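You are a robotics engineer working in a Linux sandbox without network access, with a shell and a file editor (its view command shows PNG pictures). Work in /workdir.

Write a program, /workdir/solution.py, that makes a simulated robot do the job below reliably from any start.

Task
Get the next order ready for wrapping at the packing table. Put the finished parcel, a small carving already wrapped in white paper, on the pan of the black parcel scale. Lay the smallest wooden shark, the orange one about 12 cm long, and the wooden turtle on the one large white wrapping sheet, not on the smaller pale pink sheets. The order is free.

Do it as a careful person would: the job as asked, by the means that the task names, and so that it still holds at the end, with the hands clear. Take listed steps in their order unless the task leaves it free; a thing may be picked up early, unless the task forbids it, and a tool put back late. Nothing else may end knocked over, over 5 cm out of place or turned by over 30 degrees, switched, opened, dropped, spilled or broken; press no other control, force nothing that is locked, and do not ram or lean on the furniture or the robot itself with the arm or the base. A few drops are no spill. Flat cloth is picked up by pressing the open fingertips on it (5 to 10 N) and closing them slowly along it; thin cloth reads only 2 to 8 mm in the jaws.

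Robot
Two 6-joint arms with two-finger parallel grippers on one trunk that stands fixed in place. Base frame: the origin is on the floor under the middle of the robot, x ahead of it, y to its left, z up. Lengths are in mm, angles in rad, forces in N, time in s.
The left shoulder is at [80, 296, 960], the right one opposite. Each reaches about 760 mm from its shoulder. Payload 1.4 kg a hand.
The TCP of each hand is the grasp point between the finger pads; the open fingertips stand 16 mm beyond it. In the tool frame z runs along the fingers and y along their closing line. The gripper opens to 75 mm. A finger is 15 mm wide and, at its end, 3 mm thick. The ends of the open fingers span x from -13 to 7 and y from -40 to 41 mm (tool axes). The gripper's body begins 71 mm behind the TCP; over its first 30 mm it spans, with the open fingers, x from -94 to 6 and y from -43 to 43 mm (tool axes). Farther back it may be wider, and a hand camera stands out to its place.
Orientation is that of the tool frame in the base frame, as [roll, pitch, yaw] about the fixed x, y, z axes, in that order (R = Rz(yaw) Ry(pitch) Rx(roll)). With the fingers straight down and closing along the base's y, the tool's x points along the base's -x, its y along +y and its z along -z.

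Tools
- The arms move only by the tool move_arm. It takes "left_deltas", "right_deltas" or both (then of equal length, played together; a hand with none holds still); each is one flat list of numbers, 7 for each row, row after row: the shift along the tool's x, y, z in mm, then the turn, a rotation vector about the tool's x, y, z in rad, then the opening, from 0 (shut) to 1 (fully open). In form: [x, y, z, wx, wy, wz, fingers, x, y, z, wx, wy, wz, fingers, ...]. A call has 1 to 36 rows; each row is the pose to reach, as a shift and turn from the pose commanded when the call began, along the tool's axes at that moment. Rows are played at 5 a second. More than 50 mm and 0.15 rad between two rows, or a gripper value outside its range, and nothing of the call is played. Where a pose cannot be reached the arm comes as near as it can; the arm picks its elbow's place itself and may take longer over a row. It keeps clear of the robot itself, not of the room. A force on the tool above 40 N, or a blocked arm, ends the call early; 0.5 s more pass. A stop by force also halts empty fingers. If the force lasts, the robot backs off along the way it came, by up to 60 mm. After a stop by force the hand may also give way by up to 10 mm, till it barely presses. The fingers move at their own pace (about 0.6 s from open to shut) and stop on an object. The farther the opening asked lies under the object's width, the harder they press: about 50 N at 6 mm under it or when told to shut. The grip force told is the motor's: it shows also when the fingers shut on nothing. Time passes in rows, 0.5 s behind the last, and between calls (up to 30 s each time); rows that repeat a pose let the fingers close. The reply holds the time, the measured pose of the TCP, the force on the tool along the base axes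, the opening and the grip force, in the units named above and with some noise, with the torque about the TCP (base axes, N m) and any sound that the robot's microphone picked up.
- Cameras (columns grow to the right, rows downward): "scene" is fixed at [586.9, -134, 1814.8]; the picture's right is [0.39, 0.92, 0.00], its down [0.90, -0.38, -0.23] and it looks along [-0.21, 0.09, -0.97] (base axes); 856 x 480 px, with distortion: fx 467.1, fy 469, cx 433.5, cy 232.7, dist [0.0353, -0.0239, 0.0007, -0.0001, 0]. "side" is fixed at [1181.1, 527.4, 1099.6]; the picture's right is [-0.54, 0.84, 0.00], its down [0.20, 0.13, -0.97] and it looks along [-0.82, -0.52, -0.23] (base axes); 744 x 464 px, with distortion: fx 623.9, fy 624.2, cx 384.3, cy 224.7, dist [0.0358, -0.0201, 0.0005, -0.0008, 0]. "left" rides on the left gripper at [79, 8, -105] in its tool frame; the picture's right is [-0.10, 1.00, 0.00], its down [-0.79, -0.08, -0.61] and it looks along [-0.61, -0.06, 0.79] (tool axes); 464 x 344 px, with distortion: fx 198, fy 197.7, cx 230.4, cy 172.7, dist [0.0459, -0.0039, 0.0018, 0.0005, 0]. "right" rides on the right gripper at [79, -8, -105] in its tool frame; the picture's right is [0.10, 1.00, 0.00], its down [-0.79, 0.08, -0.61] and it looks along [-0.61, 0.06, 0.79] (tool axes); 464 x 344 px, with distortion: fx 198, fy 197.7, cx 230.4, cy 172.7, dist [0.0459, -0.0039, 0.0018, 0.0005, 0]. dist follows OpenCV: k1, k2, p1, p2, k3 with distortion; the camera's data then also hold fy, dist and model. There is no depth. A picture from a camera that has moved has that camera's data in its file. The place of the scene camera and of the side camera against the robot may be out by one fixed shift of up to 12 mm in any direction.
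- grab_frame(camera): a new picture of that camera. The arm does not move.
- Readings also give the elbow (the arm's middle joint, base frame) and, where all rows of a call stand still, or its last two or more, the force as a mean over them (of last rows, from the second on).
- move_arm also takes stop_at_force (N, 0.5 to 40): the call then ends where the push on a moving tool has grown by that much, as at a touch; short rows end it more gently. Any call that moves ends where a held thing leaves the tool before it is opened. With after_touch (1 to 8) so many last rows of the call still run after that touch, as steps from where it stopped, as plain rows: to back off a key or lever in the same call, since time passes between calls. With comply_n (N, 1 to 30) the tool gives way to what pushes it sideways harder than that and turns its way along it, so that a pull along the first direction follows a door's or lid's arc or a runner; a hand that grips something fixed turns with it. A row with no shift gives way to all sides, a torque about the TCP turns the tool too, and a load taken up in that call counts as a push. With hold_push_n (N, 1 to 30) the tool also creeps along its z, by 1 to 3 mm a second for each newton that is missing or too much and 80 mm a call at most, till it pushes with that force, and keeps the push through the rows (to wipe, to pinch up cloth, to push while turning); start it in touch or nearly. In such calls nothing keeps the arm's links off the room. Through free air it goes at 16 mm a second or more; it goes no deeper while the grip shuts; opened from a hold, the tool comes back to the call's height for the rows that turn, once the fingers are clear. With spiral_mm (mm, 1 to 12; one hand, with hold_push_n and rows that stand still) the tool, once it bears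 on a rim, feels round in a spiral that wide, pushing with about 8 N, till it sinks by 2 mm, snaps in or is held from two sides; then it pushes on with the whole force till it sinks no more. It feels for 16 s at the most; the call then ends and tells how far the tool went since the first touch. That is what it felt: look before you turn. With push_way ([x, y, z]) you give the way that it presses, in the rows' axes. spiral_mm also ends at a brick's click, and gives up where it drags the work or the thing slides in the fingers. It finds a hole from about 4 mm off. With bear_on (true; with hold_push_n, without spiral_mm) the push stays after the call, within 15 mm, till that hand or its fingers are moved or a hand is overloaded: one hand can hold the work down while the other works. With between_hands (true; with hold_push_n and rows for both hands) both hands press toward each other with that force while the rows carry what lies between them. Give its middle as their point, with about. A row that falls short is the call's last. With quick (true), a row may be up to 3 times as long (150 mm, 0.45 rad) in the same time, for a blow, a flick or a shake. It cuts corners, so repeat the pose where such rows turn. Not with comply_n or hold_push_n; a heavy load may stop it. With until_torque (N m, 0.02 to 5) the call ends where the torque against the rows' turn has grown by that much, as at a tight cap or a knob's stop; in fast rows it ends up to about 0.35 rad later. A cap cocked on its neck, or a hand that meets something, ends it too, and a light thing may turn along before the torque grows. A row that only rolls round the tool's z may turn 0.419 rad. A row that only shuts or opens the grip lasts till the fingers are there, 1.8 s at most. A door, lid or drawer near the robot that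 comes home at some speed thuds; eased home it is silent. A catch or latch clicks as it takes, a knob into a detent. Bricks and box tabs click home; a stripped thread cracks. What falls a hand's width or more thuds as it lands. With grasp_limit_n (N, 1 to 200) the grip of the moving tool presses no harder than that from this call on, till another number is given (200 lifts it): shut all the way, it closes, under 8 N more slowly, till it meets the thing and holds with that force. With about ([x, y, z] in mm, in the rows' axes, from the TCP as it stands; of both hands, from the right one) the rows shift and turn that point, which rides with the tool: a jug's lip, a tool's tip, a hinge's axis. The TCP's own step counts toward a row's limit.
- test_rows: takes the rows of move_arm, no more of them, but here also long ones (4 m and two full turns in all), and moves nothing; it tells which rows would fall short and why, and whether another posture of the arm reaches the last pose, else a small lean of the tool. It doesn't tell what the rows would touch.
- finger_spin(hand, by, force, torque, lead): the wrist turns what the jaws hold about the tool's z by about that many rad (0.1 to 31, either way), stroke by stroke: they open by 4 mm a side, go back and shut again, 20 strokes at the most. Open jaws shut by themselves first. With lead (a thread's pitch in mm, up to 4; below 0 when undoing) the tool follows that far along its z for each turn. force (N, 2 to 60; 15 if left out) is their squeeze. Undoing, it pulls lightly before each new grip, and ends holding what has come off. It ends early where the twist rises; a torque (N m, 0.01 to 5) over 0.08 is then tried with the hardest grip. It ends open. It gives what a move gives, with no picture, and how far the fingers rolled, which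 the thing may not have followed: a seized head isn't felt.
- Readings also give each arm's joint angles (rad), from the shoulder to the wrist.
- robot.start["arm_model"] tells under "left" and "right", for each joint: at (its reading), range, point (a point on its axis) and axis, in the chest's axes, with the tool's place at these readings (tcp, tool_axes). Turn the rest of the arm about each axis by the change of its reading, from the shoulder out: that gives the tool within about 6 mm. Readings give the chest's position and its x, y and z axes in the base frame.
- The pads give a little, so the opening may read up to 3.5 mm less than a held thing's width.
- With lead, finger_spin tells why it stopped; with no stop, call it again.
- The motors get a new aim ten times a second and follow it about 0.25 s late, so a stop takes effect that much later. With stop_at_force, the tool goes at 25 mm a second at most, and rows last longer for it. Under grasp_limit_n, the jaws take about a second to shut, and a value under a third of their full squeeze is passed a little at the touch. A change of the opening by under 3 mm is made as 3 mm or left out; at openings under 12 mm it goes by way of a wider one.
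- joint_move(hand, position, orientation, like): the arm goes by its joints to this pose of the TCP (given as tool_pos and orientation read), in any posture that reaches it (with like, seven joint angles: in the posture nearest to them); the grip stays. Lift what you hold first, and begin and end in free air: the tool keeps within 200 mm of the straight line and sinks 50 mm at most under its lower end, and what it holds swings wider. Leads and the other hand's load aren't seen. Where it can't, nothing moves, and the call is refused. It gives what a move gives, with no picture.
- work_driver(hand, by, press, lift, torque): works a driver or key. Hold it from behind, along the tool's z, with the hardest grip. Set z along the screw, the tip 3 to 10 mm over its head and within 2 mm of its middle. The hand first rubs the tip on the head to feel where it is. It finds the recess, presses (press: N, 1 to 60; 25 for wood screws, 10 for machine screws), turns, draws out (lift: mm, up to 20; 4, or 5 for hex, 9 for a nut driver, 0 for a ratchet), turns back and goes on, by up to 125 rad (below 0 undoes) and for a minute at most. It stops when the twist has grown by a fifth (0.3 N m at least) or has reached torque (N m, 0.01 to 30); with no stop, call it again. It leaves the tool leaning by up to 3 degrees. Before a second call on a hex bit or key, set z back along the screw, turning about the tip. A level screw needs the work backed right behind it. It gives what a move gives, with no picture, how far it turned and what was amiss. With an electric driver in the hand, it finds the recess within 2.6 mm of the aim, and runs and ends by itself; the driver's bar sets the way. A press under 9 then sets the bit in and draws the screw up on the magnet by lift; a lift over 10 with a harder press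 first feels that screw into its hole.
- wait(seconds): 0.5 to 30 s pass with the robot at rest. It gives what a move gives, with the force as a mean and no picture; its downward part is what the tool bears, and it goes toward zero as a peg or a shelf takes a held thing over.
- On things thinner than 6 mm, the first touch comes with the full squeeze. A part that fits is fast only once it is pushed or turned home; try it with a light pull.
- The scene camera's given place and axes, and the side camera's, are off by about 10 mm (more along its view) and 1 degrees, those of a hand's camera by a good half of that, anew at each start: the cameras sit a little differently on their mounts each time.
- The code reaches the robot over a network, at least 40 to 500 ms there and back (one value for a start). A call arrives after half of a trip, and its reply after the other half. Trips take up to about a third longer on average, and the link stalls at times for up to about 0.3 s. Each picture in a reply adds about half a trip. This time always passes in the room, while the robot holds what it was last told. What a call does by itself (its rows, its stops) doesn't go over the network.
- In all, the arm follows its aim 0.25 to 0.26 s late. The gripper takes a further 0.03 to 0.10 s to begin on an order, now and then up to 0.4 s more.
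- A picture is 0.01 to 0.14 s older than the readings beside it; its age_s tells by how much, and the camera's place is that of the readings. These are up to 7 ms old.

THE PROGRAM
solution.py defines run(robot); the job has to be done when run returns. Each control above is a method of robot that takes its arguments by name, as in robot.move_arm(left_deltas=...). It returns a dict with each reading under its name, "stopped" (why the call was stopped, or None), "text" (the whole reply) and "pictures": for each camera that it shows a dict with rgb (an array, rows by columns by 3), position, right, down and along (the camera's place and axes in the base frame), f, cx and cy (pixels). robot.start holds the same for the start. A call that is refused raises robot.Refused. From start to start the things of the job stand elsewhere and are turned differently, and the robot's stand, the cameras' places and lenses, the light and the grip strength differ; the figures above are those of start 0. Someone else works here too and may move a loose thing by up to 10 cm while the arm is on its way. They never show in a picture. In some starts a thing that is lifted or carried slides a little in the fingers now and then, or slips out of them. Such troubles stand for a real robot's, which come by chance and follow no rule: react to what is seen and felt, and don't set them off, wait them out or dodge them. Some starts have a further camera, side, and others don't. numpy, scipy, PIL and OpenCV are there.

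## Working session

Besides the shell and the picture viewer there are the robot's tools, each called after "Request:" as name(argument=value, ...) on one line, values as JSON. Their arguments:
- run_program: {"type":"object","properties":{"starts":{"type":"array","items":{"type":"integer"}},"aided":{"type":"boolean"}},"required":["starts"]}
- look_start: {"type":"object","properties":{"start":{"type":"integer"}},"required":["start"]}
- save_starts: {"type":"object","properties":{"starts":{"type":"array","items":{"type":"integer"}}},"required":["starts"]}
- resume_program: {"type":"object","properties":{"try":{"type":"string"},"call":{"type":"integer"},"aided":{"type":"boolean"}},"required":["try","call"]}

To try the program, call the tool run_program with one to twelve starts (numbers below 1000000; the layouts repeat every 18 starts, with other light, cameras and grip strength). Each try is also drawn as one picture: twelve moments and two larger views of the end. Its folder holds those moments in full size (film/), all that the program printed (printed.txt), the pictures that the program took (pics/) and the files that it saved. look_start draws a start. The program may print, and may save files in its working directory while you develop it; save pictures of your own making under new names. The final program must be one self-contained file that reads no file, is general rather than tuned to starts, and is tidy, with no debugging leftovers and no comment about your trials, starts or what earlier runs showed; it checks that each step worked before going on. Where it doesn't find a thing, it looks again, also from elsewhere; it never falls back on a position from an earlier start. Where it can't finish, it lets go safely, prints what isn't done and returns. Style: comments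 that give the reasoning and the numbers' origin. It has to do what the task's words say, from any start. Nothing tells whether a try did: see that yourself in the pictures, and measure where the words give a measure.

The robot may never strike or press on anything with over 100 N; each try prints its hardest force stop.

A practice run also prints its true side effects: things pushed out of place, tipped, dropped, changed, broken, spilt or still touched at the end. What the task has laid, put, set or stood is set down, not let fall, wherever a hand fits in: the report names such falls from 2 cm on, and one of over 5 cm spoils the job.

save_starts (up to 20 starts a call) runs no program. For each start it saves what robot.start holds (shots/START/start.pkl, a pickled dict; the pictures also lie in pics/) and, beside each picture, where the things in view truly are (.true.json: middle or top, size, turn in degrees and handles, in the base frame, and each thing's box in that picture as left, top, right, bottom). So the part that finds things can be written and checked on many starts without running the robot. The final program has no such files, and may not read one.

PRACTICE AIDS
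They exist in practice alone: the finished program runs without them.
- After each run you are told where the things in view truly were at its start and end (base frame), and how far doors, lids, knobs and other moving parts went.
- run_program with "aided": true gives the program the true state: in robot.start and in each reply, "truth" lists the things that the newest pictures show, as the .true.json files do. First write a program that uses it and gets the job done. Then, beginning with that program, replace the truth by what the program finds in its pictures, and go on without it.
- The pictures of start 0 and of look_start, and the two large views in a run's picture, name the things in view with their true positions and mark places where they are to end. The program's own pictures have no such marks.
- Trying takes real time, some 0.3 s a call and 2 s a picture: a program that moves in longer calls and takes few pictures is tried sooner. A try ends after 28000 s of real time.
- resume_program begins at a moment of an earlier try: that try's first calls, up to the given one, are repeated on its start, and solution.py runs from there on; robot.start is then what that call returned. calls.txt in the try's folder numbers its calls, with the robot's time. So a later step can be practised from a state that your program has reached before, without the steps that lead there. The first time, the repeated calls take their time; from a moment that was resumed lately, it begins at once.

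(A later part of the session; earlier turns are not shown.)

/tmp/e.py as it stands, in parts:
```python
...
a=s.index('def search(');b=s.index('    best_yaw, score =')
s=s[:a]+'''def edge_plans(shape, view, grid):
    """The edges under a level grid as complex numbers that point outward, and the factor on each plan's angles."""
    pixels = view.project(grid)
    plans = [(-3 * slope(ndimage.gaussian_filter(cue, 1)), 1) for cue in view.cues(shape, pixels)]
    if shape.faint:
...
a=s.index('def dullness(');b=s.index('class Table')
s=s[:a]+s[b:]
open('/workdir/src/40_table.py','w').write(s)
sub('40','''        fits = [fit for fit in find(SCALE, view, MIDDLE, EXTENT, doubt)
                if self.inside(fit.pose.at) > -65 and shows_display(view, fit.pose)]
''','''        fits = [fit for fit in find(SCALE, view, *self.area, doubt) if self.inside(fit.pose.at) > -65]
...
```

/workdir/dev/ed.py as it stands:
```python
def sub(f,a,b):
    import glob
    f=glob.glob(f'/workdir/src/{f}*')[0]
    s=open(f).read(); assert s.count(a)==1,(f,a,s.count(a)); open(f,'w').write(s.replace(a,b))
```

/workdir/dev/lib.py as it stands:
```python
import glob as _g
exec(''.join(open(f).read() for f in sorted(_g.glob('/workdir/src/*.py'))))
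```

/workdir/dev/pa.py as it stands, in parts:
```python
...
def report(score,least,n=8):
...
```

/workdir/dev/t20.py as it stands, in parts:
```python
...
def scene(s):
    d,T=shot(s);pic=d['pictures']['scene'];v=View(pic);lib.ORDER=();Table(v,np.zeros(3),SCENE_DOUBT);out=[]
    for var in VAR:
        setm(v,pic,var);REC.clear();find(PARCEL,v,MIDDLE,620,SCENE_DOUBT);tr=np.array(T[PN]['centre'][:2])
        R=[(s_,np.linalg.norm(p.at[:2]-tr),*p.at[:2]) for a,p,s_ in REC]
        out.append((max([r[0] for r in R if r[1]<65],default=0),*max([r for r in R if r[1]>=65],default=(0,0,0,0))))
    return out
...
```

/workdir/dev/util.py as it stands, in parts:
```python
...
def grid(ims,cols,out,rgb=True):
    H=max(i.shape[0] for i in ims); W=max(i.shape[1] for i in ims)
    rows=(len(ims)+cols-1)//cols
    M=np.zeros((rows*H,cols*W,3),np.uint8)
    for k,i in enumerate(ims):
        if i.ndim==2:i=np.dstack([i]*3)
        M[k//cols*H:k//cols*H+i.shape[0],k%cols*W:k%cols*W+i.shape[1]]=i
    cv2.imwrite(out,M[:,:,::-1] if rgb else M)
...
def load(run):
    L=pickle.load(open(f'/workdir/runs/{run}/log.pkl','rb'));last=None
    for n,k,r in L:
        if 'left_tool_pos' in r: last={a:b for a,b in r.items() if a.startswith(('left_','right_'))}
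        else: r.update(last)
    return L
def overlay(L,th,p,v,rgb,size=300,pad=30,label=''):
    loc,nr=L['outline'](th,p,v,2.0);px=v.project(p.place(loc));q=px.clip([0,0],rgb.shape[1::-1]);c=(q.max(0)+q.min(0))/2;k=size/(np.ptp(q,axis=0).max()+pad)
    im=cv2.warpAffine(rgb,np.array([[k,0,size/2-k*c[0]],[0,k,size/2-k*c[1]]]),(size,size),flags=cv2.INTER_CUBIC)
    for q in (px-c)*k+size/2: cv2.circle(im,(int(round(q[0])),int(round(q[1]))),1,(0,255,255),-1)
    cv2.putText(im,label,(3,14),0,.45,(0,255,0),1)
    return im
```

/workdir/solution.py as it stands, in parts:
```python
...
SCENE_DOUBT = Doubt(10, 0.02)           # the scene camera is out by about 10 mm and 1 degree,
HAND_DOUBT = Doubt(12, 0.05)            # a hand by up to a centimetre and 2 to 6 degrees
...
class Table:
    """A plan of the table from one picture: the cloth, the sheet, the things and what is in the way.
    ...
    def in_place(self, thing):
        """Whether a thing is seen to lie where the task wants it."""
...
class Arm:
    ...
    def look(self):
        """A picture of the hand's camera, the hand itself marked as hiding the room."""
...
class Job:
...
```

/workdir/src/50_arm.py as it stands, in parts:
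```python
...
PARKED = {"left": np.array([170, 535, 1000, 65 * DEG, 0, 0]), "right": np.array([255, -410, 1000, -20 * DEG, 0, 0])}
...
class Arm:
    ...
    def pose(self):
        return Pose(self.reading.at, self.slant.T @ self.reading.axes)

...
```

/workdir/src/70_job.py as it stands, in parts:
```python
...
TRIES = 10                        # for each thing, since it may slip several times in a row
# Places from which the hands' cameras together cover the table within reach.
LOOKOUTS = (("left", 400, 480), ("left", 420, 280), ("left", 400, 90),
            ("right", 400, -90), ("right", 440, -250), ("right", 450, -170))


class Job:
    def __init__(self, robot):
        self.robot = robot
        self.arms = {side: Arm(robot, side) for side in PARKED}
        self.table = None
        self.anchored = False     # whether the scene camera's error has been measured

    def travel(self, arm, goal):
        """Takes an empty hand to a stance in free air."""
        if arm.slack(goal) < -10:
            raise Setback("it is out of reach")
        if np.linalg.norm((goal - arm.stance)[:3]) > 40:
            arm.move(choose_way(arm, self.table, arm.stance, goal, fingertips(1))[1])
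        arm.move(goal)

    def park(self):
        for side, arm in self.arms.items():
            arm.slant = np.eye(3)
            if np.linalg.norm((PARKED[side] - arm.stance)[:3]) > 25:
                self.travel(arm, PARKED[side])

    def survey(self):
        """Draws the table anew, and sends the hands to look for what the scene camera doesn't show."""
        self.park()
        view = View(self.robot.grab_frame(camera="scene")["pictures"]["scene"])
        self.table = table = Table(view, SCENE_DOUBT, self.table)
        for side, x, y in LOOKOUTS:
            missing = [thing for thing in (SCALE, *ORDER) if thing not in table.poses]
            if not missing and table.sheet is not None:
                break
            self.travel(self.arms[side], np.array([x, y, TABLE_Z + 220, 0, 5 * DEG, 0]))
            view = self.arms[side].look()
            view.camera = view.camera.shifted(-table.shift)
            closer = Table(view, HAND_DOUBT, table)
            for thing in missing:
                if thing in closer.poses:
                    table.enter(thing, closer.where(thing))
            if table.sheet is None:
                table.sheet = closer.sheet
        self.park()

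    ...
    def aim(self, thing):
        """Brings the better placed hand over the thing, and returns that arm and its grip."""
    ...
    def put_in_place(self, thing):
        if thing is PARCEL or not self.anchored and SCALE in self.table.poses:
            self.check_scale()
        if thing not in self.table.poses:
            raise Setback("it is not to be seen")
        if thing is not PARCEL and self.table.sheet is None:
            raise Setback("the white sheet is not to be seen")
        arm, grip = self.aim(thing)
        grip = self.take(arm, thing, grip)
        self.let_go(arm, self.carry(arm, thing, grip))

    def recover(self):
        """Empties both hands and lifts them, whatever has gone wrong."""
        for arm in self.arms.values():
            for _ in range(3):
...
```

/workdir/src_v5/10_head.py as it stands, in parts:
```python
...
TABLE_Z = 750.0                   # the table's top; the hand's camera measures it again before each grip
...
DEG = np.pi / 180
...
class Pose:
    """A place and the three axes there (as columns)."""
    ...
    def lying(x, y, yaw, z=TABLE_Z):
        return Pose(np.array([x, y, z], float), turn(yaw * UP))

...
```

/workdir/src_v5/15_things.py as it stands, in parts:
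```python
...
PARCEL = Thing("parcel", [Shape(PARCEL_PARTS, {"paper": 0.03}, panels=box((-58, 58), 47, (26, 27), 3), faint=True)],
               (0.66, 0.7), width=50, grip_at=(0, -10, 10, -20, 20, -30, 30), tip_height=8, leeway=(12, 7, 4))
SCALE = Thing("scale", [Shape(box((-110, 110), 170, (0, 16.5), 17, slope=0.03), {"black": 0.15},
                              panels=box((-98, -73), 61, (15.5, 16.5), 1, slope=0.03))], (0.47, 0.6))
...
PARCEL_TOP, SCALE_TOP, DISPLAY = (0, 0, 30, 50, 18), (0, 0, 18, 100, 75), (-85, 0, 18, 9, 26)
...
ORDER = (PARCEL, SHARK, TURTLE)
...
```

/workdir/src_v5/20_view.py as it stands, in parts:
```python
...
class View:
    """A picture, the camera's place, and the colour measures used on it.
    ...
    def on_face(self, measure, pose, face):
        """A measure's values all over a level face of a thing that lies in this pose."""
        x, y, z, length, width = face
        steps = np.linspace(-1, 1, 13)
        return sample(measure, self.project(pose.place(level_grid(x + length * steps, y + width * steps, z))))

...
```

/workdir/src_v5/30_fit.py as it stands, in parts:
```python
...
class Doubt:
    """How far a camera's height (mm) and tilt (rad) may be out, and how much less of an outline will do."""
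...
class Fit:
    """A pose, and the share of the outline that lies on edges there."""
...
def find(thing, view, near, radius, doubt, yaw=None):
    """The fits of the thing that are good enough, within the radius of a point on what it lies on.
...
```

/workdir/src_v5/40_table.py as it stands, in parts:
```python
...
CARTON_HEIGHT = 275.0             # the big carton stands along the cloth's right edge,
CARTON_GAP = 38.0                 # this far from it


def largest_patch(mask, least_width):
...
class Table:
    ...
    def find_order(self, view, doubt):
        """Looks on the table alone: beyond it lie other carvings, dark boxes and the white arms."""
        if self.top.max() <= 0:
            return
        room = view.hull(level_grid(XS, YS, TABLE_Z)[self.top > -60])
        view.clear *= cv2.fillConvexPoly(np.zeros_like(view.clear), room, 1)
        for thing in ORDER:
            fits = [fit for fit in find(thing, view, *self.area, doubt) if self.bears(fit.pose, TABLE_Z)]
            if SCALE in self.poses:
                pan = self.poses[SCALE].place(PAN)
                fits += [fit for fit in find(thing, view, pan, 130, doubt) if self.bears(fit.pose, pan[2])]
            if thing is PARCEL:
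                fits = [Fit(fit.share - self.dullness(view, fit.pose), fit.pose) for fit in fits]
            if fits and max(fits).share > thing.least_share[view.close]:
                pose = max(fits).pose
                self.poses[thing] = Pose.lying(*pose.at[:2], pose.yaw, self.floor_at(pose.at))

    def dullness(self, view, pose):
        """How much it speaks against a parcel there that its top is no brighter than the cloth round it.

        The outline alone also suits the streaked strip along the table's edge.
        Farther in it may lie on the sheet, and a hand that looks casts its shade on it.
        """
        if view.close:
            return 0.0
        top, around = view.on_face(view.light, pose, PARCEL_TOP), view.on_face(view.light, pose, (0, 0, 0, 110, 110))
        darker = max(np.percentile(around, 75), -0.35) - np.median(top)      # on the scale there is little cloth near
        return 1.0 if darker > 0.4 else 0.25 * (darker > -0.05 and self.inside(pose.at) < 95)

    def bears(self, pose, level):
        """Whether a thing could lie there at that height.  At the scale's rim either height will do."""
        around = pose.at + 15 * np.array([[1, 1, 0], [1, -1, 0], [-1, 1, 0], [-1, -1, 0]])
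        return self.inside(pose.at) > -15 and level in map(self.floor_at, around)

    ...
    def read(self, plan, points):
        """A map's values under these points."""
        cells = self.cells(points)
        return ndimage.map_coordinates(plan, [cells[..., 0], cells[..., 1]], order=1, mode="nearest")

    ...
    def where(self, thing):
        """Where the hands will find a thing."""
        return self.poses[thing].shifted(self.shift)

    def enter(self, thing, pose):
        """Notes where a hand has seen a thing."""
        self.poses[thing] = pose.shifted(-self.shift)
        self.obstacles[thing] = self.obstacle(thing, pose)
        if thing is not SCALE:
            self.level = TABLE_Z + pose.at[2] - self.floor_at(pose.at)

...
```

```bash
cd /workdir; export OMP_NUM_THREADS=1 OPENBLAS_NUM_THREADS=1; cat > dev/pv.py <<'E'
import sys;sys.path.insert(0,'/workdir/dev')
from pa import *
import lib
from lib import *
S={c['name']:c for c in pickle.load(open('/workdir/dev/scene.pkl','rb'))}
def getpic(r):
    if not r['file']: return S[r['name']]['pic']
    p=json.load(open(r['file'][:-3]+'json')); p['rgb']=cv2.imread(r['file'])[:,:,::-1].copy(); return p
ims=[]
for n in sys.argv[1:]:
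    n,_,which=n.partition(':')
    r=[r for r in res if r['name']==n][0];p=getpic(r);v=View(p)
    cs=[c for c in r['cands'] if (c['d']>=65 if which else c['d']<45)]
    if cs: c=max(cs,key=lambda c:c['share']-c['dull']);pose=Pose(c['at'],c['axes']);s=c['share']
    else: t=r['truth']['parcel'];pose=Pose.lying(*t['centre'][:2],t['yaw']*DEG,t['foot_top_z'][0]);s=0
    ims.append(overlay(lib.__dict__,PARCEL.shapes[0],pose,v,p['rgb'],380,50,'%s %.2f'%(n,s)))
grid(ims,4,'/tmp/a.png')
E
python dev/pv.py 026_start307#058 007_start7#78 007_start7#78:f 026_start305#132 s42 008_start6#43 009_start14#44 015_start103#63 s36:f 024_start205#117 024_start205#117:f 017_start115#207
```

```text
(no output)
```

View /tmp/a.png

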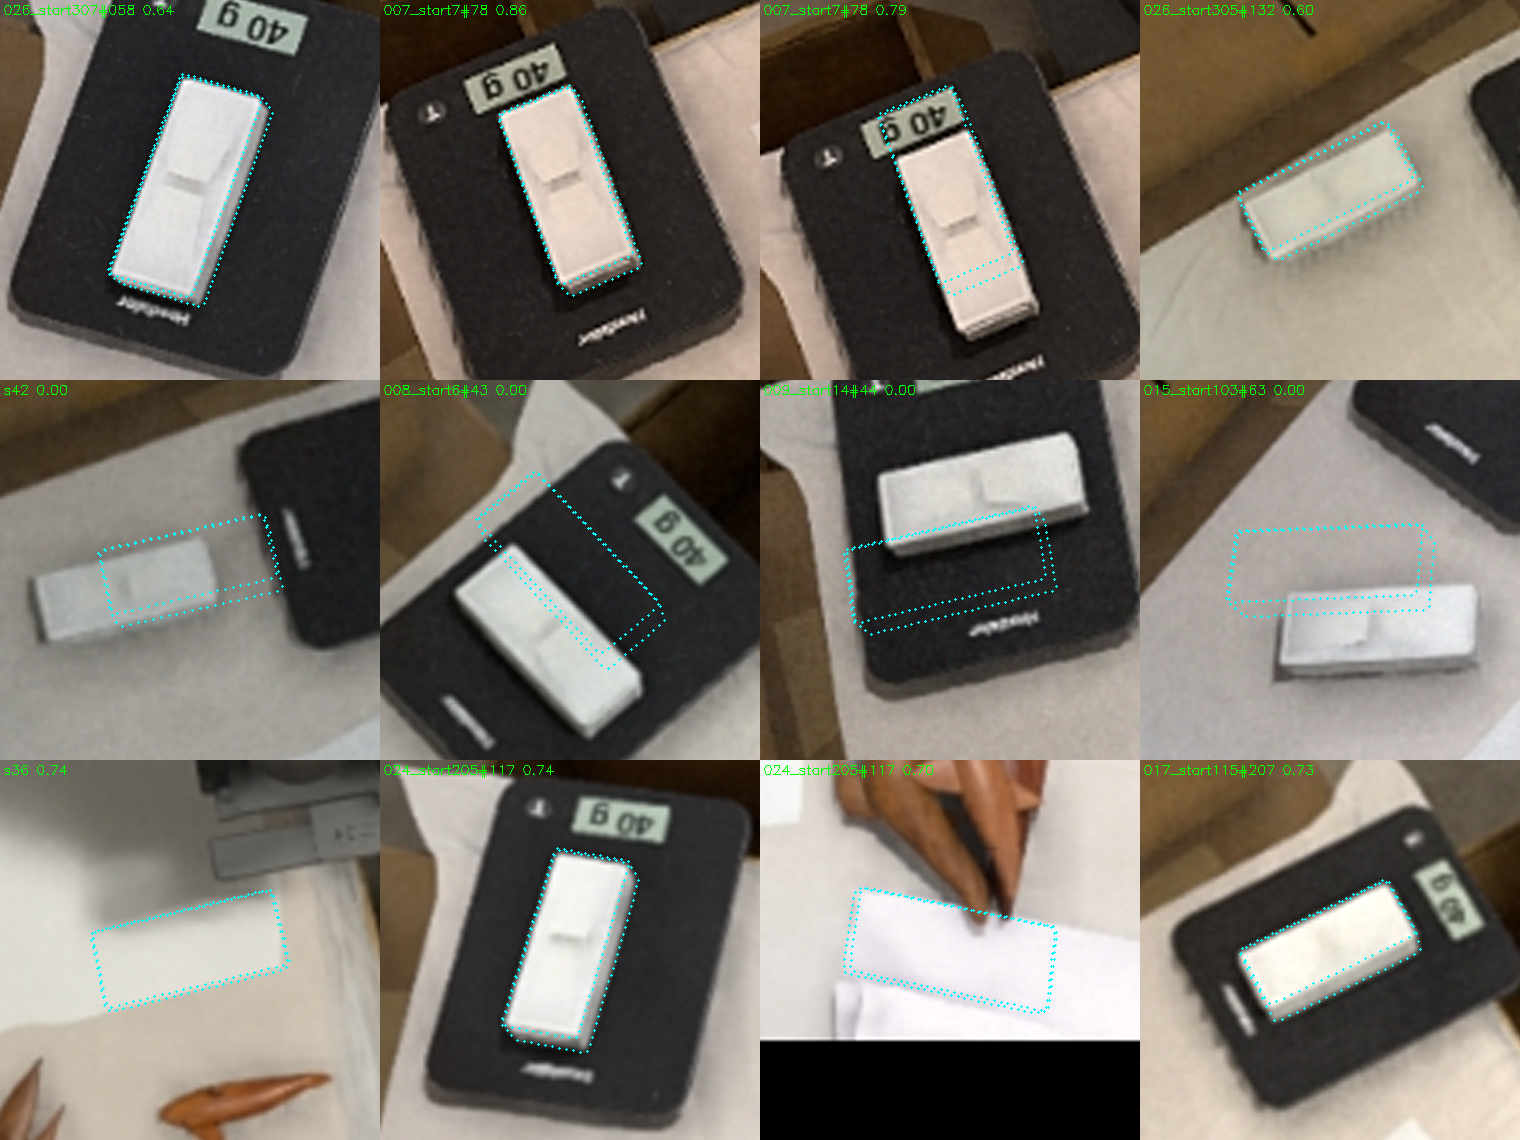

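```bash
cd /workdir; export OMP_NUM_THREADS=1 OPENBLAS_NUM_THREADS=1; sed -i "s/c\['d'\]<45/c['d']<62/g; s/c\['d'\]>=65/c['d']>=100/g" dev/pa.py; cat > /tmp/t.py <<'E'
import sys;sys.path.insert(0,'/workdir/dev')
from pa import *
report(lambda c:c['share']-c['dull'],.66,0)
T=np.array([max([c for c in r['cands'] if c['d']<62],key=lambda c:c['share'])['darker'] for r in res if any(c['d']<62 for c in r['cands'])])
F=np.array([c['darker'] for r in res for c in r['cands'] if c['d']>=100 and c['share']>.6])
print('true',np.percentile(T,[0,25,50,75,90,95,99,100]).round(3));print('false',len(F),np.percentile(F,[0,1,2,5,10,25,50,75,90]).round(3))
for k,lo,hi,least in ((1,-.12,0,.68),(1,-.15,.0,.7),(1.5,-.1,.0,.72),(1,-.2,.1,.68),(1.5,-.15,.05,.7),(2,-.1,.05,.7),(1,-.2,.25,.7)):
    print(k,lo,hi,least,end=' ');report(lambda c:c['share']-c['dull']-k*np.clip(c['darker'],lo,hi),least,0)
report(lambda c:c['share']-c['dull']-1*np.clip(c['darker'],-.2,.25),.7,14)
E
python /tmp/t.py
```

```text
missed 6 wrong 3 false above 46 of 660
true [-0.42 -0.26 -0.13 -0.1  -0.07 -0.    0.01  0.02]
false 1039 [-0.32 -0.23 -0.1  -0.03 -0.    0.02  0.07  0.5   0.79]
1 -0.12 0 0.68 missed 0 wrong 0 false above 83 of 660
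1 -0.15 0.0 0.7 missed 0 wrong 0 false above 75 of 660
1.5 -0.1 0.0 0.72 missed 0 wrong 0 false above 64 of 660
1 -0.2 0.1 0.68 missed 0 wrong 1 false above 125 of 660
1.5 -0.15 0.05 0.7 missed 0 wrong 0 false above 148 of 660
2 -0.1 0.05 0.7 missed 0 wrong 0 false above 142 of 660
1 -0.2 0.25 0.7 missed 0 wrong 1 false above 106 of 660
missed 0 wrong 1 false above 106 of 660
true low
   0.72 026_start305#132 other 0.46 share 0.60 at [ 668. -351.  758.] darker -0.117 inside 45 sheet -205 top 0.01
   0.72 011_start21#82 other 0.60 share 0.93 at [ 644. -318.  764.] darker -0.039 inside 44 sheet -171 top -0.08
   0.73 011_start21#54 other 0.59 share 0.95 at [ 644. -318.  763.] darker -0.035 inside 44 sheet -171 top -0.08
   0.74 026_start305#146 other 0.74 share 0.62 at [ 668. -351.  757.] darker -0.119 inside 44 sheet -206 top 0.01
   0.74 013_start30#168 other 0.30 share 0.74 at [523. -59. 757.] darker 0.001 inside 231 sheet 98 top 0.01
   0.74 011_start21#22 other 0.62 share 0.68 at [ 606. -317.  757.] darker -0.065 inside 53 sheet -167 top -0.09
   0.74 011_start21#127 other 0.54 share 0.96 at [ 644. -318.  763.] darker -0.037 inside 45 sheet -171 top -0.08
   0.75 014_start38#135 other 0.61 share 0.74 at [513. -41. 741.] darker -0.007 inside 169 sheet 108 top 0.07
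   0.77 026_start305#139 other 0.46 share 0.65 at [ 667. -352.  758.] darker -0.116 inside 44 sheet -207 top 0.01
   0.82 017_start110#038 other 0.61 share 0.71 at [ 497. -288.  758.] darker -0.110 inside 150 sheet -107 top 0.01
   0.83 017_start110#109 other 0.61 share 0.73 at [ 501. -278.  756.] darker -0.103 inside 160 sheet -97 top 0.01
   0.83 026_start305#027 other 0.71 share 0.71 at [ 668. -349.  755.] darker -0.124 inside 47 sheet -206 top 0.02
   0.84 026_start307#193 other 0.24 share 0.64 at [ 385. -281.  794.] darker -0.250 inside 110 sheet -128 top 0.02
   0.84 026_start307#058 other 0.00 share 0.64 at [ 385. -281.  793.] darker -0.264 inside 110 sheet -128 top 0.03
false high
   0.88 015_start26#5 other 0.94 share 0.68 at [ 357. -365.  766.] darker -0.313 inside 13 sheet -236 top -0.04
   0.87 s36 other 1.09 share 0.74 at [462. 246. 754.] darker -0.126 inside 134 sheet -44 top 0.17
   0.86 016_start26#006 other 0.95 share 0.66 at [ 357. -365.  766.] darker -0.317 inside 13 sheet -236 top -0.03
   0.86 009_start5#5 other 1.07 share 0.66 at [ 397. -340.  767.] darker -0.203 inside -7 sheet -251 top -0.15
   0.86 013_start26#41 other 0.98 share 0.66 at [ 357. -362.  767.] darker -0.315 inside 16 sheet -263 top -0.03
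   0.85 012_start32#63 other 0.92 share 0.65 at [ 339. -415.  768.] darker -0.222 inside 17 sheet -231 top -0.13
   0.84 s43 other 1.12 share 0.64 at [ 373. -419.  766.] darker -0.282 inside 10 sheet -239 top -0.07
   0.84 018_start118#227 other 1.05 share 0.64 at [ 299. -391.  767.] darker -0.245 inside 8 sheet -244 top -0.10
   0.84 013_start26#5 other 0.96 share 0.64 at [ 357. -365.  767.] darker -0.317 inside 13 sheet -236 top -0.03
   0.83 s26 other 0.93 share 0.63 at [ 357. -362.  767.] darker -0.324 inside 16 sheet -232 top -0.03
   0.82 016_start26#079 other 0.93 share 0.62 at [ 357. -362.  767.] darker -0.312 inside 16 sheet -234 top -0.04
   0.82 010_start5#5 other 1.07 share 0.62 at [ 397. -326.  768.] darker -0.202 inside 8 sheet -239 top -0.15
   0.82 018_start118#105 other 1.01 share 0.62 at [ 298. -393.  766.] darker -0.245 inside 6 sheet -246 top -0.10
   0.81 019_start206#164 other 0.94 share 0.61 at [ 391. -383.  751.] darker -0.200 inside -0 sheet -251 top -0.15
```

```bash
cd /workdir; export OMP_NUM_THREADS=1 OPENBLAS_NUM_THREADS=1; cat > /tmp/t.py <<'E'
import sys;sys.path.insert(0,'/workdir/dev')
from pa import *
def sc(c,k=1,lo=.12,off=0,ins=25,dk=.4):
    d=c['darker']
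    if d>dk: return c['share']-1
    if c['inside']<ins or c['inside']<95 and d>-.05: return c['share']-.25
    return c['share']+k*np.clip(-d-off,0,lo)
for kw,least in (({},.66),({},.68),(dict(dk=.3),.68),(dict(dk=.25),.68),(dict(dk=.25,lo=.15),.68),(dict(dk=.25,lo=.1,off=.03,k=1.5),.68),(dict(dk=.25,lo=.1,off=.03,k=1.5),.66)):
    print(kw,least,end=' ');report(lambda c:sc(c,**kw),least,0)
report(lambda c:sc(c,dk=.25,lo=.15),.68,12)
print(sorted([(round(c['darker'],2),r['name']) for r in res for c in r['cands'] if c['d']<62 and c['share']>.8],reverse=True)[:6])
print(sorted([(round(c['inside']),r['name']) for r in res for c in r['cands'] if c['d']<62 and c['share']>.8])[:10])
E
python /tmp/t.py
```

```text
{} 0.66 missed 3 wrong 0 false above 66 of 660
{} 0.68 missed 3 wrong 0 false above 43 of 660
{'dk': 0.3} 0.68 missed 3 wrong 0 false above 42 of 660
{'dk': 0.25} 0.68 missed 3 wrong 0 false above 42 of 660
{'dk': 0.25, 'lo': 0.15} 0.68 missed 3 wrong 0 false above 45 of 660
{'dk': 0.25, 'lo': 0.1, 'off': 0.03, 'k': 1.5} 0.68 missed 3 wrong 0 false above 40 of 660
{'dk': 0.25, 'lo': 0.1, 'off': 0.03, 'k': 1.5} 0.66 missed 3 wrong 0 false above 59 of 660
missed 3 wrong 0 false above 45 of 660
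true low
   0.61 012_start20#47 other 0.33 share 0.86 at [ 689. -368.  748.] darker -0.104 inside 22 sheet -239 top -0.05
   0.62 012_start20#69 other 0.40 share 0.87 at [ 689. -368.  748.] darker -0.102 inside 22 sheet -239 top -0.05
   0.63 012_start20#21 other 0.31 share 0.88 at [ 689. -369.  747.] darker -0.108 inside 21 sheet -238 top -0.05
   0.68 011_start21#82 other 0.60 share 0.93 at [ 644. -318.  764.] darker -0.039 inside 44 sheet -171 top -0.08
   0.70 011_start21#54 other 0.59 share 0.95 at [ 644. -318.  763.] darker -0.035 inside 44 sheet -171 top -0.08
   0.71 011_start21#127 other 0.54 share 0.96 at [ 644. -318.  763.] darker -0.037 inside 45 sheet -171 top -0.08
   0.72 026_start305#132 other 0.52 share 0.60 at [ 668. -351.  758.] darker -0.117 inside 45 sheet -205 top 0.01
   0.74 026_start305#146 other 0.64 share 0.62 at [ 668. -351.  757.] darker -0.119 inside 44 sheet -206 top 0.01
   0.74 013_start30#168 other 0.34 share 0.74 at [523. -59. 757.] darker 0.001 inside 231 sheet 98 top 0.01
   0.74 011_start21#22 other 0.62 share 0.68 at [ 606. -317.  757.] darker -0.065 inside 53 sheet -167 top -0.09
   0.75 014_start38#135 other 0.33 share 0.74 at [513. -41. 741.] darker -0.007 inside 169 sheet 108 top 0.07
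   0.77 026_start305#139 other 0.51 share 0.65 at [ 667. -352.  758.] darker -0.116 inside 44 sheet -207 top 0.01
false high
   0.87 s36 other 1.09 share 0.74 at [462. 246. 754.] darker -0.126 inside 134 sheet -44 top 0.17
   0.77 s26 other 0.93 share 0.73 at [760. 461. 753.] darker -0.037 inside 133 sheet -207 top 0.18
   0.76 024_start205#117 other 0.89 share 0.70 at [787. 366. 754.] darker -0.065 inside 48 sheet -126 top 0.06
   0.76 013_start26#86 other 0.94 share 0.72 at [761. 462. 752.] darker -0.032 inside 133 sheet -197 top 0.18
   0.75 024_start205#067 other 0.89 share 0.68 at [789. 365. 757.] darker -0.066 inside 47 sheet -119 top 0.07
   0.75 025_start205#118 other 0.89 share 0.68 at [787. 366. 755.] darker -0.064 inside 49 sheet -119 top 0.06
   0.75 019_start204#005 other 1.03 share 0.60 at [ 355. -345.  770.] darker -0.164 inside 33 sheet -211 top -0.19
   0.74 019_start205#119 other 0.89 share 0.68 at [788. 365. 756.] darker -0.064 inside 48 sheet -127 top 0.06
   0.74 025_start205#169 other 0.89 share 0.68 at [787. 365. 754.] darker -0.064 inside 49 sheet -118 top 0.06
   0.74 019_start205#179 other 0.89 share 0.68 at [788. 365. 755.] darker -0.065 inside 48 sheet -125 top 0.06
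   0.74 009_start11#115 other 0.96 share 0.74 at [660. -74. 755.] darker 0.012 inside 313 sheet 25 top 0.06
   0.74 010_start8#69 other 0.93 share 0.74 at [893. 305. 750.] darker 0.021 inside 162 sheet -194 top 0.05
[(np.float32(0.02), '013_start42#103'), (np.float32(0.01), '014_start42#136'), (np.float32(0.01), '014_start38#91'), (np.float32(0.01), '013_start33#88'), (np.float32(0.01), '013_start33#39'), (np.float32(0.01), '013_start26#129')]
[(21, '012_start20#21'), (22, '012_start20#47'), (22, '012_start20#69'), (44, '011_start21#22'), (44, '011_start21#54'), (44, '011_start21#82'), (45, '011_start21#127'), (52, '019_start207#005'), (54, '012_start27#5'), (54, 's27')]
```

```bash
cd /workdir; export OMP_NUM_THREADS=1 OPENBLAS_NUM_THREADS=1; cat > /tmp/t.py <<'E'
import sys;sys.path.insert(0,'/workdir/dev')
from pa import *
def sc(c,cap=.12,off=0.03,k=4,ins=20,ek=95):
    p=-c['darker']
    if c['inside']<ins: p=min(p,0)
    return c['share']+min(p,cap)+(k*min(p-off,0) if c['inside']<ek else 0)
def margin(f):
    m=[]
    for r in res:
        t=max([f(c) for c in r['cands'] if c['d']<62],default=0);o=max([f(c) for c in r['cands'] if c['d']>=100],default=0); m.append((t,o))
    m=np.array(m);return 'true min %s false max %s least margins %s'%(np.sort(m[:,0])[:4],np.sort(m[:,1])[-6:],np.sort(m[:,0]-m[:,1])[:5])
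for kw in ({},dict(ins=-99),dict(off=0),dict(off=.05),dict(off=.05,k=3),dict(off=.05,k=3,cap=.15),dict(off=.05,k=3,cap=.15,ins=-99),dict(off=.07,k=2,cap=.12)):
    print(kw,end=' ');report(lambda c:sc(c,**kw),.68,0);print('    ',margin(lambda c:sc(c,**kw)))
report(lambda c:sc(c,off=.05,k=3),.68,12)
E
python /tmp/t.py
```

```text
{} missed 0 wrong 0 false above 44 of 660
     true min [0.72 0.74 0.74 0.75] false max [0.75 0.75 0.76 0.76 0.77 0.86] least margins [0.09 0.11 0.11 0.11 0.11]
{'ins': -99} missed 0 wrong 0 false above 78 of 660
     true min [0.72 0.74 0.74 0.75] false max [0.77 0.78 0.78 0.78 0.8  0.86] least margins [0.07 0.09 0.1  0.11 0.11]
{'off': 0} missed 0 wrong 0 false above 81 of 660
     true min [0.72 0.74 0.74 0.75] false max [0.75 0.76 0.76 0.77 0.77 0.86] least margins [0.09 0.11 0.11 0.11 0.11]
{'off': 0.05} missed 0 wrong 0 false above 41 of 660
     true min [0.72 0.74 0.74 0.75] false max [0.75 0.75 0.76 0.76 0.77 0.86] least margins [0.09 0.11 0.11 0.11 0.11]
{'off': 0.05, 'k': 3} missed 0 wrong 0 false above 41 of 660
     true min [0.72 0.74 0.74 0.75] false max [0.75 0.75 0.76 0.76 0.77 0.86] least margins [0.09 0.11 0.11 0.11 0.11]
{'off': 0.05, 'k': 3, 'cap': 0.15} missed 0 wrong 0 false above 48 of 660
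     true min [0.72 0.74 0.74 0.75] false max [0.75 0.75 0.76 0.76 0.77 0.87] least margins [0.11 0.12 0.14 0.14 0.14]
{'off': 0.05, 'k': 3, 'cap': 0.15, 'ins': -99} missed 0 wrong 0 false above 99 of 660
     true min [0.72 0.74 0.74 0.75] false max [0.8  0.81 0.81 0.81 0.83 0.87] least margins [0.04 0.11 0.12 0.12 0.12]
{'off': 0.07, 'k': 2, 'cap': 0.12} missed 0 wrong 0 false above 39 of 660
     true min [0.72 0.74 0.74 0.75] false max [0.74 0.74 0.75 0.76 0.77 0.86] least margins [0.11 0.11 0.11 0.12 0.13]
missed 0 wrong 0 false above 41 of 660
true low
   0.72 026_start305#132 other 0.40 share 0.60 at [ 668. -351.  758.] darker -0.117 inside 45 sheet -205 top 0.01
   0.74 026_start305#146 other 0.63 share 0.62 at [ 668. -351.  757.] darker -0.119 inside 44 sheet -206 top 0.01
   0.74 013_start30#168 other 0.32 share 0.74 at [523. -59. 757.] darker 0.001 inside 231 sheet 98 top 0.01
   0.75 014_start38#135 other 0.34 share 0.74 at [513. -41. 741.] darker -0.007 inside 169 sheet 108 top 0.07
   0.76 026_start307#193 other -0.05 share 0.64 at [ 385. -281.  794.] darker -0.250 inside 110 sheet -128 top 0.02
   0.76 026_start307#058 other 0.00 share 0.64 at [ 385. -281.  793.] darker -0.264 inside 110 sheet -128 top 0.03
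   0.76 026_start307#128 other 0.39 share 0.64 at [ 385. -281.  793.] darker -0.250 inside 110 sheet -128 top 0.02
   0.77 026_start305#139 other 0.39 share 0.65 at [ 667. -352.  758.] darker -0.116 inside 44 sheet -207 top 0.01
   0.79 012_start22#32 other 0.55 share 0.67 at [ 479. -328.  759.] darker -0.196 inside 104 sheet -145 top 0.09
   0.79 012_start22#53 other 0.62 share 0.67 at [ 479. -328.  758.] darker -0.197 inside 104 sheet -145 top 0.09
   0.80 024_start203#064 other 0.62 share 0.68 at [ 435. -257.  779.] darker -0.253 inside 103 sheet -135 top 0.07
   0.81 012_start22#79 other 0.60 share 0.69 at [ 479. -328.  759.] darker -0.190 inside 104 sheet -145 top 0.09
false high
   0.86 s36 other 1.09 share 0.74 at [462. 246. 754.] darker -0.126 inside 134 sheet -44 top 0.17
   0.77 s26 other 0.93 share 0.73 at [760. 461. 753.] darker -0.037 inside 133 sheet -207 top 0.18
   0.76 024_start205#117 other 0.86 share 0.70 at [787. 366. 754.] darker -0.065 inside 48 sheet -126 top 0.06
   0.76 013_start26#86 other 0.94 share 0.72 at [761. 462. 752.] darker -0.032 inside 133 sheet -197 top 0.18
   0.75 024_start205#067 other 0.86 share 0.68 at [789. 365. 757.] darker -0.066 inside 47 sheet -119 top 0.07
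   0.75 025_start205#118 other 0.86 share 0.68 at [787. 366. 755.] darker -0.064 inside 49 sheet -119 top 0.06
   0.74 019_start205#119 other 0.86 share 0.68 at [788. 365. 756.] darker -0.064 inside 48 sheet -127 top 0.06
   0.74 025_start205#169 other 0.86 share 0.68 at [787. 365. 754.] darker -0.064 inside 49 sheet -118 top 0.06
   0.74 019_start205#179 other 0.86 share 0.68 at [788. 365. 755.] darker -0.065 inside 48 sheet -125 top 0.06
   0.72 009_start11#115 other 0.93 share 0.74 at [660. -74. 755.] darker 0.012 inside 313 sheet 25 top 0.06
   0.72 010_start2#5 other 1.05 share 0.60 at [ 355. -375.  772.] darker -0.177 inside 24 sheet -221 top -0.17
   0.72 015_start26#74 other 1.02 share 0.68 at [761. 461. 753.] darker -0.039 inside 133 sheet -202 top 0.18
```

```bash
cd /workdir; export OMP_NUM_THREADS=1 OPENBLAS_NUM_THREADS=1; cp -r src src_v6; cat dev/ed.py; cat dev/stress.py; cat dev/devwrap.py; cat > /tmp/e.py <<'E'
import sys;sys.path.insert(0,'/workdir/dev')
from ed import sub
sub('15','''               (0.66, 0.7), width=50''','''               (0.68, 0.7), width=50''')
sub('40','''        for thing in ORDER:
            fits = [fit for fit in find(thing, view, *self.area, doubt)''','''        doubt = Doubt(doubt.height, doubt.tilt, PALEST)        # a parcel's paleness may make up for that much
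        for thing in ORDER:
            fits = [fit for fit in find(thing, view, *self.area, doubt)''')
sub('40','''Fit(fit.share - self.dullness(view, fit.pose), fit.pose)''','''Fit(fit.share + self.paleness(view, fit.pose), fit.pose)''')
old=open('/workdir/src/40_table.py').read()
a=old.index('    def dullness');b=old.index('    def bears')
sub('40',old[a:b],'''    def paleness(self, view, pose):
        """How much it speaks for a parcel there that its top is brighter than what is round it.

        It is about 10 % brighter than the cloth, and as bright as the sheet.  The outline
        alone also suits corners of sheets and the streaked strip along the table's edge.
        """
        if view.close:            # a hand that looks casts its shade on it
            return 0.0
        top, around = view.on_face(view.light, pose, PARCEL_TOP), view.on_face(view.light, pose, (0, 0, 0, 110, 110))
        paler = np.median(top) - max(np.percentile(around, 75), -0.35)       # on the scale there is little cloth near
        inside = self.inside(pose.at)
        paler = min(paler, PALEST if inside > 20 else 0)       # the cloth's own corner is paler than the floor too
        return paler + (3 * min(paler - 0.05, 0) if inside < 95 else 0)      # the sheet lies farther in

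''')
sub('40','''CARTON_GAP = 38.0                 # this far from it
''','''CARTON_GAP = 38.0                 # this far from it
PALEST = 0.15                     # the most that a parcel's brightness adds to the share of its outline
''')
sub('70','''# Places from which the hands' cameras together cover the table within reach.
LOOKOUTS = (("left", 400, 480), ("left", 420, 280), ("left", 400, 90),
            ("right", 400, -90), ("right", 440, -250), ("right", 450, -170))
''','''# Hand, x, y and lean in degrees: from these the hands' cameras together cover the table
# within reach, each showing what the fingers hide from another.
LOOKOUTS = (("left", 400, 480, 5), ("left", 420, 280, 5), ("left", 400, 90, 5),
            ("right", 400, -90, 5), ("right", 440, -250, 5), ("right", 450, -170, 5),
            ("right", 560, -270, 25), ("left", 510, 90, 25), ("left", 500, 550, 25))
''')
sub('70','''        self.anchored = False     # whether the scene camera's error has been measured
''','''        self.anchored = False     # whether the scene camera's error has been measured
        self.doubted = set()      # things for which the scene camera may have mistaken something else
''')
sub('70','''    def park(self):
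        for side, arm in self.arms.items():
            arm.slant = np.eye(3)
            if np.linalg.norm((PARKED[side] - arm.stance)[:3]) > 25:
''','''    def park(self, but=None):
        for side, arm in self.arms.items():
            arm.slant = np.eye(3)
            if side != but and np.linalg.norm((PARKED[side] - arm.stance)[:3]) > 25:
''')
sub('70','''        for side, x, y in LOOKOUTS:
            missing = [thing for thing in (SCALE, *ORDER) if thing not in table.poses]
            if not missing and table.sheet is not None:
                break
            self.travel(self.arms[side], np.array([x, y, TABLE_Z + 220, 0, 5 * DEG, 0]))
''','''        sought = self.doubted | {SCALE, *ORDER}.difference(table.poses)
        for side, x, y, lean in LOOKOUTS:
            if not sought and table.sheet is not None:
                break
            self.park(but=side)
            self.travel(self.arms[side], np.array([x, y, TABLE_Z + 220, 0, lean * DEG, 0]))
''')
sub('70','''            for thing in missing:
                if thing in closer.poses:
                    table.enter(thing, closer.where(thing))
''','''            for thing in closer.poses:
                if thing in sought:
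                    table.enter(thing, closer.where(thing))
                    sought.remove(thing)
''')
sub('70','''        arm, grip = self.aim(thing)
        grip = self.take''','''        try:
            arm, grip = self.aim(thing)
        except Setback:
            self.doubted ^= {thing}                # any camera can be mistaken, so the two kinds take turns
            raise
        self.doubted.discard(thing)
        grip = self.take''')
E
python /tmp/e.py; diff -r src src_v6 | grep -c '^[<>]'; awk 'length>120' src/*.py
```

```text
def sub(f,a,b):
    import glob
    f=glob.glob(f'/workdir/src/{f}*')[0]
    s=open(f).read(); assert s.count(a)==1,(f,a,s.count(a)); open(f,'w').write(s.replace(a,b))


# ---- development: lets go of each thing once, somewhere on its way or near its start
_DONE=set();_RNG=[None];_JOB=[None]
_init0=Job.__init__
def _init(s,robot):
    _init0(s,robot);_JOB[0]=s;_RNG[0]=np.random.default_rng(int(abs(robot.start['left_tool_pos'][0]*10))+int(robot.start['pictures']['scene']['rgb'].sum()%1000))
Job.__init__=_init
_carry0=Job.carry;_move0=Arm.move;_PLAN=[None]
def _carry(s,arm,thing,grip):
    R=_RNG[0];_PLAN[0]=None
    if thing not in _DONE and thing.name in STRESS:
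        _DONE.add(thing)
        if R.random()<STRESS[thing.name]:
            t=s.table;p=t.where(thing)
            for _ in range(200):
                a=R.uniform(0,2*np.pi) if thing is not PARCEL or R.random()<.4 else R.uniform(1,2.1);d=R.uniform(50,100)*np.array([np.cos(a),np.sin(a),0]);g=arm.stance+np.r_[d,R.uniform(-.4,.4),0,0]
                pts=p.place(thing.footprint)+d
                if t.gaps(pts,0,[thing])>8 and t.read(t.top,pts).min()>0 and hardship(arm,t,g[None],fingertips(.7),(thing,))[0]<100: break
            else: return _carry0(s,arm,thing,grip)
            arm.move(raised(arm.stance,25),pace=10);arm.move(raised(g,25),pace=15);arm.move(raised(g,10),pace=10);s.let_go(arm,g[2])
            raise Setback(f'TEST shifted by {d[:2].round()}')
        _PLAN[0]=[R.integers(2),R.uniform(.15,1)]
    return _carry0(s,arm,thing,grip)
Job.carry=_carry
def _move(s,goal,pace=35,leg=400):
    P=_PLAN[0]
    if P and leg==75:
        if P[0]==0:
            _PLAN[0]=None;st=s.stance;_move0(s,st+(s.unwound(goal)-st)*P[1],pace,leg)
            w=s.width;s.held=None;s.set_fingers(min(1,(w+14)/75));raise Slip('TEST let go')
        P[0]-=1
    return _move0(s,goal,pace,leg)
Arm.move=_move


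# ---- development log
import pickle as _pk, time as _time, sys as _sys
class _Log:
    def __init__(s,robot):
        s.r=robot; s.start=robot.start; s.Refused=robot.Refused; s.L=[('start',{},robot.start)]; s.N=[]
    def __getattr__(s,n):
        f=getattr(s.r,n)
        def g(*a,**k):
            fr=_sys._getframe(1);st=[]
            while fr and fr.f_code.co_name!='_run':
                if fr.f_code.co_name not in('w','run'): st.append(fr.f_code.co_name)
                fr=fr.f_back
            r=f(*a,**k); r['stack']='<'.join(st[:4]); s.L.append((n,k,r)); return r
        return g
_LOG=[None]
def _plain(x):
    if isinstance(x,Pose): return ('pose',x.at.copy(),x.axes.copy())
    if isinstance(x,Thing): return x.name
    if isinstance(x,Shape): return next((t.name for t in (SCALE,*ORDER) if x in t.shapes),'fingers')
    if isinstance(x,(list,tuple)): return [_plain(y) for y in x]
    if isinstance(x,(Arm,)): return x.side
    if isinstance(x,(View,Table)): return None
    return x
def _note(*a): _LOG[0].N.append((len(_LOG[0].L)-1,*_plain(a)))
def _wrap(name,after,owner=None):
    f=getattr(owner,name) if owner else globals()[name]
    def w(*a,**k):
        r=f(*a,**k); after(r,*a,**k); return r
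    if owner: setattr(owner,name,w)
    else: globals()[name]=w
_wrap('refine',lambda r,th,p,v,*a:_note('refine',th,r.pose,r.share,v.camera))
_wrap('sight',lambda r,s,th,e,*a,**k:_note('sight',s,th,e,r,s.slant.copy(),s.reading,s.eye),Arm)
_wrap('move',lambda r,s,g,*a,**k:_note('move',s,s.unwound(g),s.stance),Arm)
_wrap('choose_grip',lambda r,a,t,th,*x:_note('grip',a,th,r))
_wrap('choose_way',lambda r,a,t,s,g,*x,**k:_note('way',a,s,g,r))
_wrap('survey',lambda r,s,*a:_note('survey',[(t,s.table.where(t)) for t in s.table.poses],s.table.shift),Job)
_run0=run
def _run(robot):
    _LOG[0]=_Log(robot);t=_time.time()
    try: _run0(_LOG[0])
    finally:
        _pk.dump(_LOG[0].L,open('log.pkl','wb'));_pk.dump(_LOG[0].N,open('notes.pkl','wb'))
def run(robot): _run(robot)
56
```

```bash
cd /workdir; export OMP_NUM_THREADS=1 OPENBLAS_NUM_THREADS=1; cat > dev/stress2.py <<'E'


# ---- development: visits every lookout once, and plants false places in the scene camera's plan
_t0=Table.__init__;_s0=Job.survey;_N=[0]
_FALSE={'parcel':(560,-100),'shark':(480,200),'turtle':(780,560)}
def _t(s,view,doubt,earlier=None):
    _t0(s,view,doubt,earlier)
    if not view.close and _N[0]:
        th=ORDER[_N[0]-1]
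        if not s.in_place(th):
            s.poses[th]=Pose.lying(*_FALSE[th.name],0.3)
Table.__init__=_t
def _s(s):
    if not _N[0]:
        _s0(s);t=s.table
        print('scene',{k.name:p.at[:2].round().tolist() for k,p in t.poses.items()})
        for side,x,y,lean in LOOKOUTS[5:]:
            s.park(but=side);s.travel(s.arms[side],np.array([x,y,TABLE_Z+220,0,lean*DEG,0]))
            c=Table(s.arms[side].look(),HAND_DOUBT,t)
            print(side,x,y,{k.name:p.at[:2].round().tolist() for k,p in c.poses.items() if k is not SCALE})
        _N[0]=1+int(s.robot.start['pictures']['scene']['rgb'].sum())%3
        print('false',ORDER[_N[0]-1].name)
    _s0(s)
Job.survey=_s
E
cat src/*.py dev/stress2.py dev/devwrap.py > solution.py; python -c "import ast;ast.parse(open('/workdir/solution.py').read())"; cat > /tmp/t.py <<'E'
import sys;sys.path.insert(0,'/workdir/dev')
from util import *
from lib import *
for run,ns in (('026_start305',('005','132','139','146','225')),('026_start307',('058','128'))):
  t=None
  for n in ns:
    f=f'/workdir/runs/{run}/pics/{n}_scene'
    p=json.load(open(f+'.json')); p['rgb']=cv2.imread(f+'.png')[:,:,::-1].copy()
    import time;t0=time.process_time();t=Table(View(p),SCENE_DOUBT,t)
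    print(run,n,{k.name:(q.at[:2].round().tolist(),round(np.degrees(q.yaw))) for k,q in t.poses.items()},round(time.process_time()-t0,1))
E
python /tmp/t.py
```

```text
026_start305 005 {'scale': ([443.0, -296.0], 0), 'parcel': ([676.0, -253.0], 6), 'shark': ([409.0, 394.0], 78), 'turtle': ([437.0, 538.0], -37)} 5.8
026_start305 132 {'scale': ([443.0, -296.0], 0), 'parcel': ([667.0, -351.0], -1), 'shark': ([532.0, 17.0], -57), 'turtle': ([545.0, 174.0], -89)} 5.1
026_start305 139 {'scale': ([443.0, -296.0], 0), 'parcel': ([667.0, -352.0], 0), 'shark': ([532.0, 17.0], -57), 'turtle': ([545.0, 174.0], -89)} 5.2
026_start305 146 {'scale': ([443.0, -296.0], 0), 'parcel': ([668.0, -351.0], -1), 'shark': ([532.0, 17.0], -57), 'turtle': ([545.0, 174.0], -89)} 5.2
026_start305 225 {'scale': ([443.0, -296.0], 0), 'parcel': ([458.0, -284.0], -178), 'shark': ([532.0, 18.0], -57), 'turtle': ([545.0, 174.0], -89)} 5.0
026_start307 058 {'scale': ([367.0, -295.0], 1), 'parcel': ([385.0, -281.0], 0), 'shark': ([376.0, 332.0], 3), 'turtle': ([377.0, 433.0], -17)} 5.7
026_start307 128 {'scale': ([367.0, -295.0], 1), 'parcel': ([385.0, -281.0], 0), 'shark': ([456.0, 36.0], 82), 'turtle': ([377.0, 433.0], -17)} 5.0
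```

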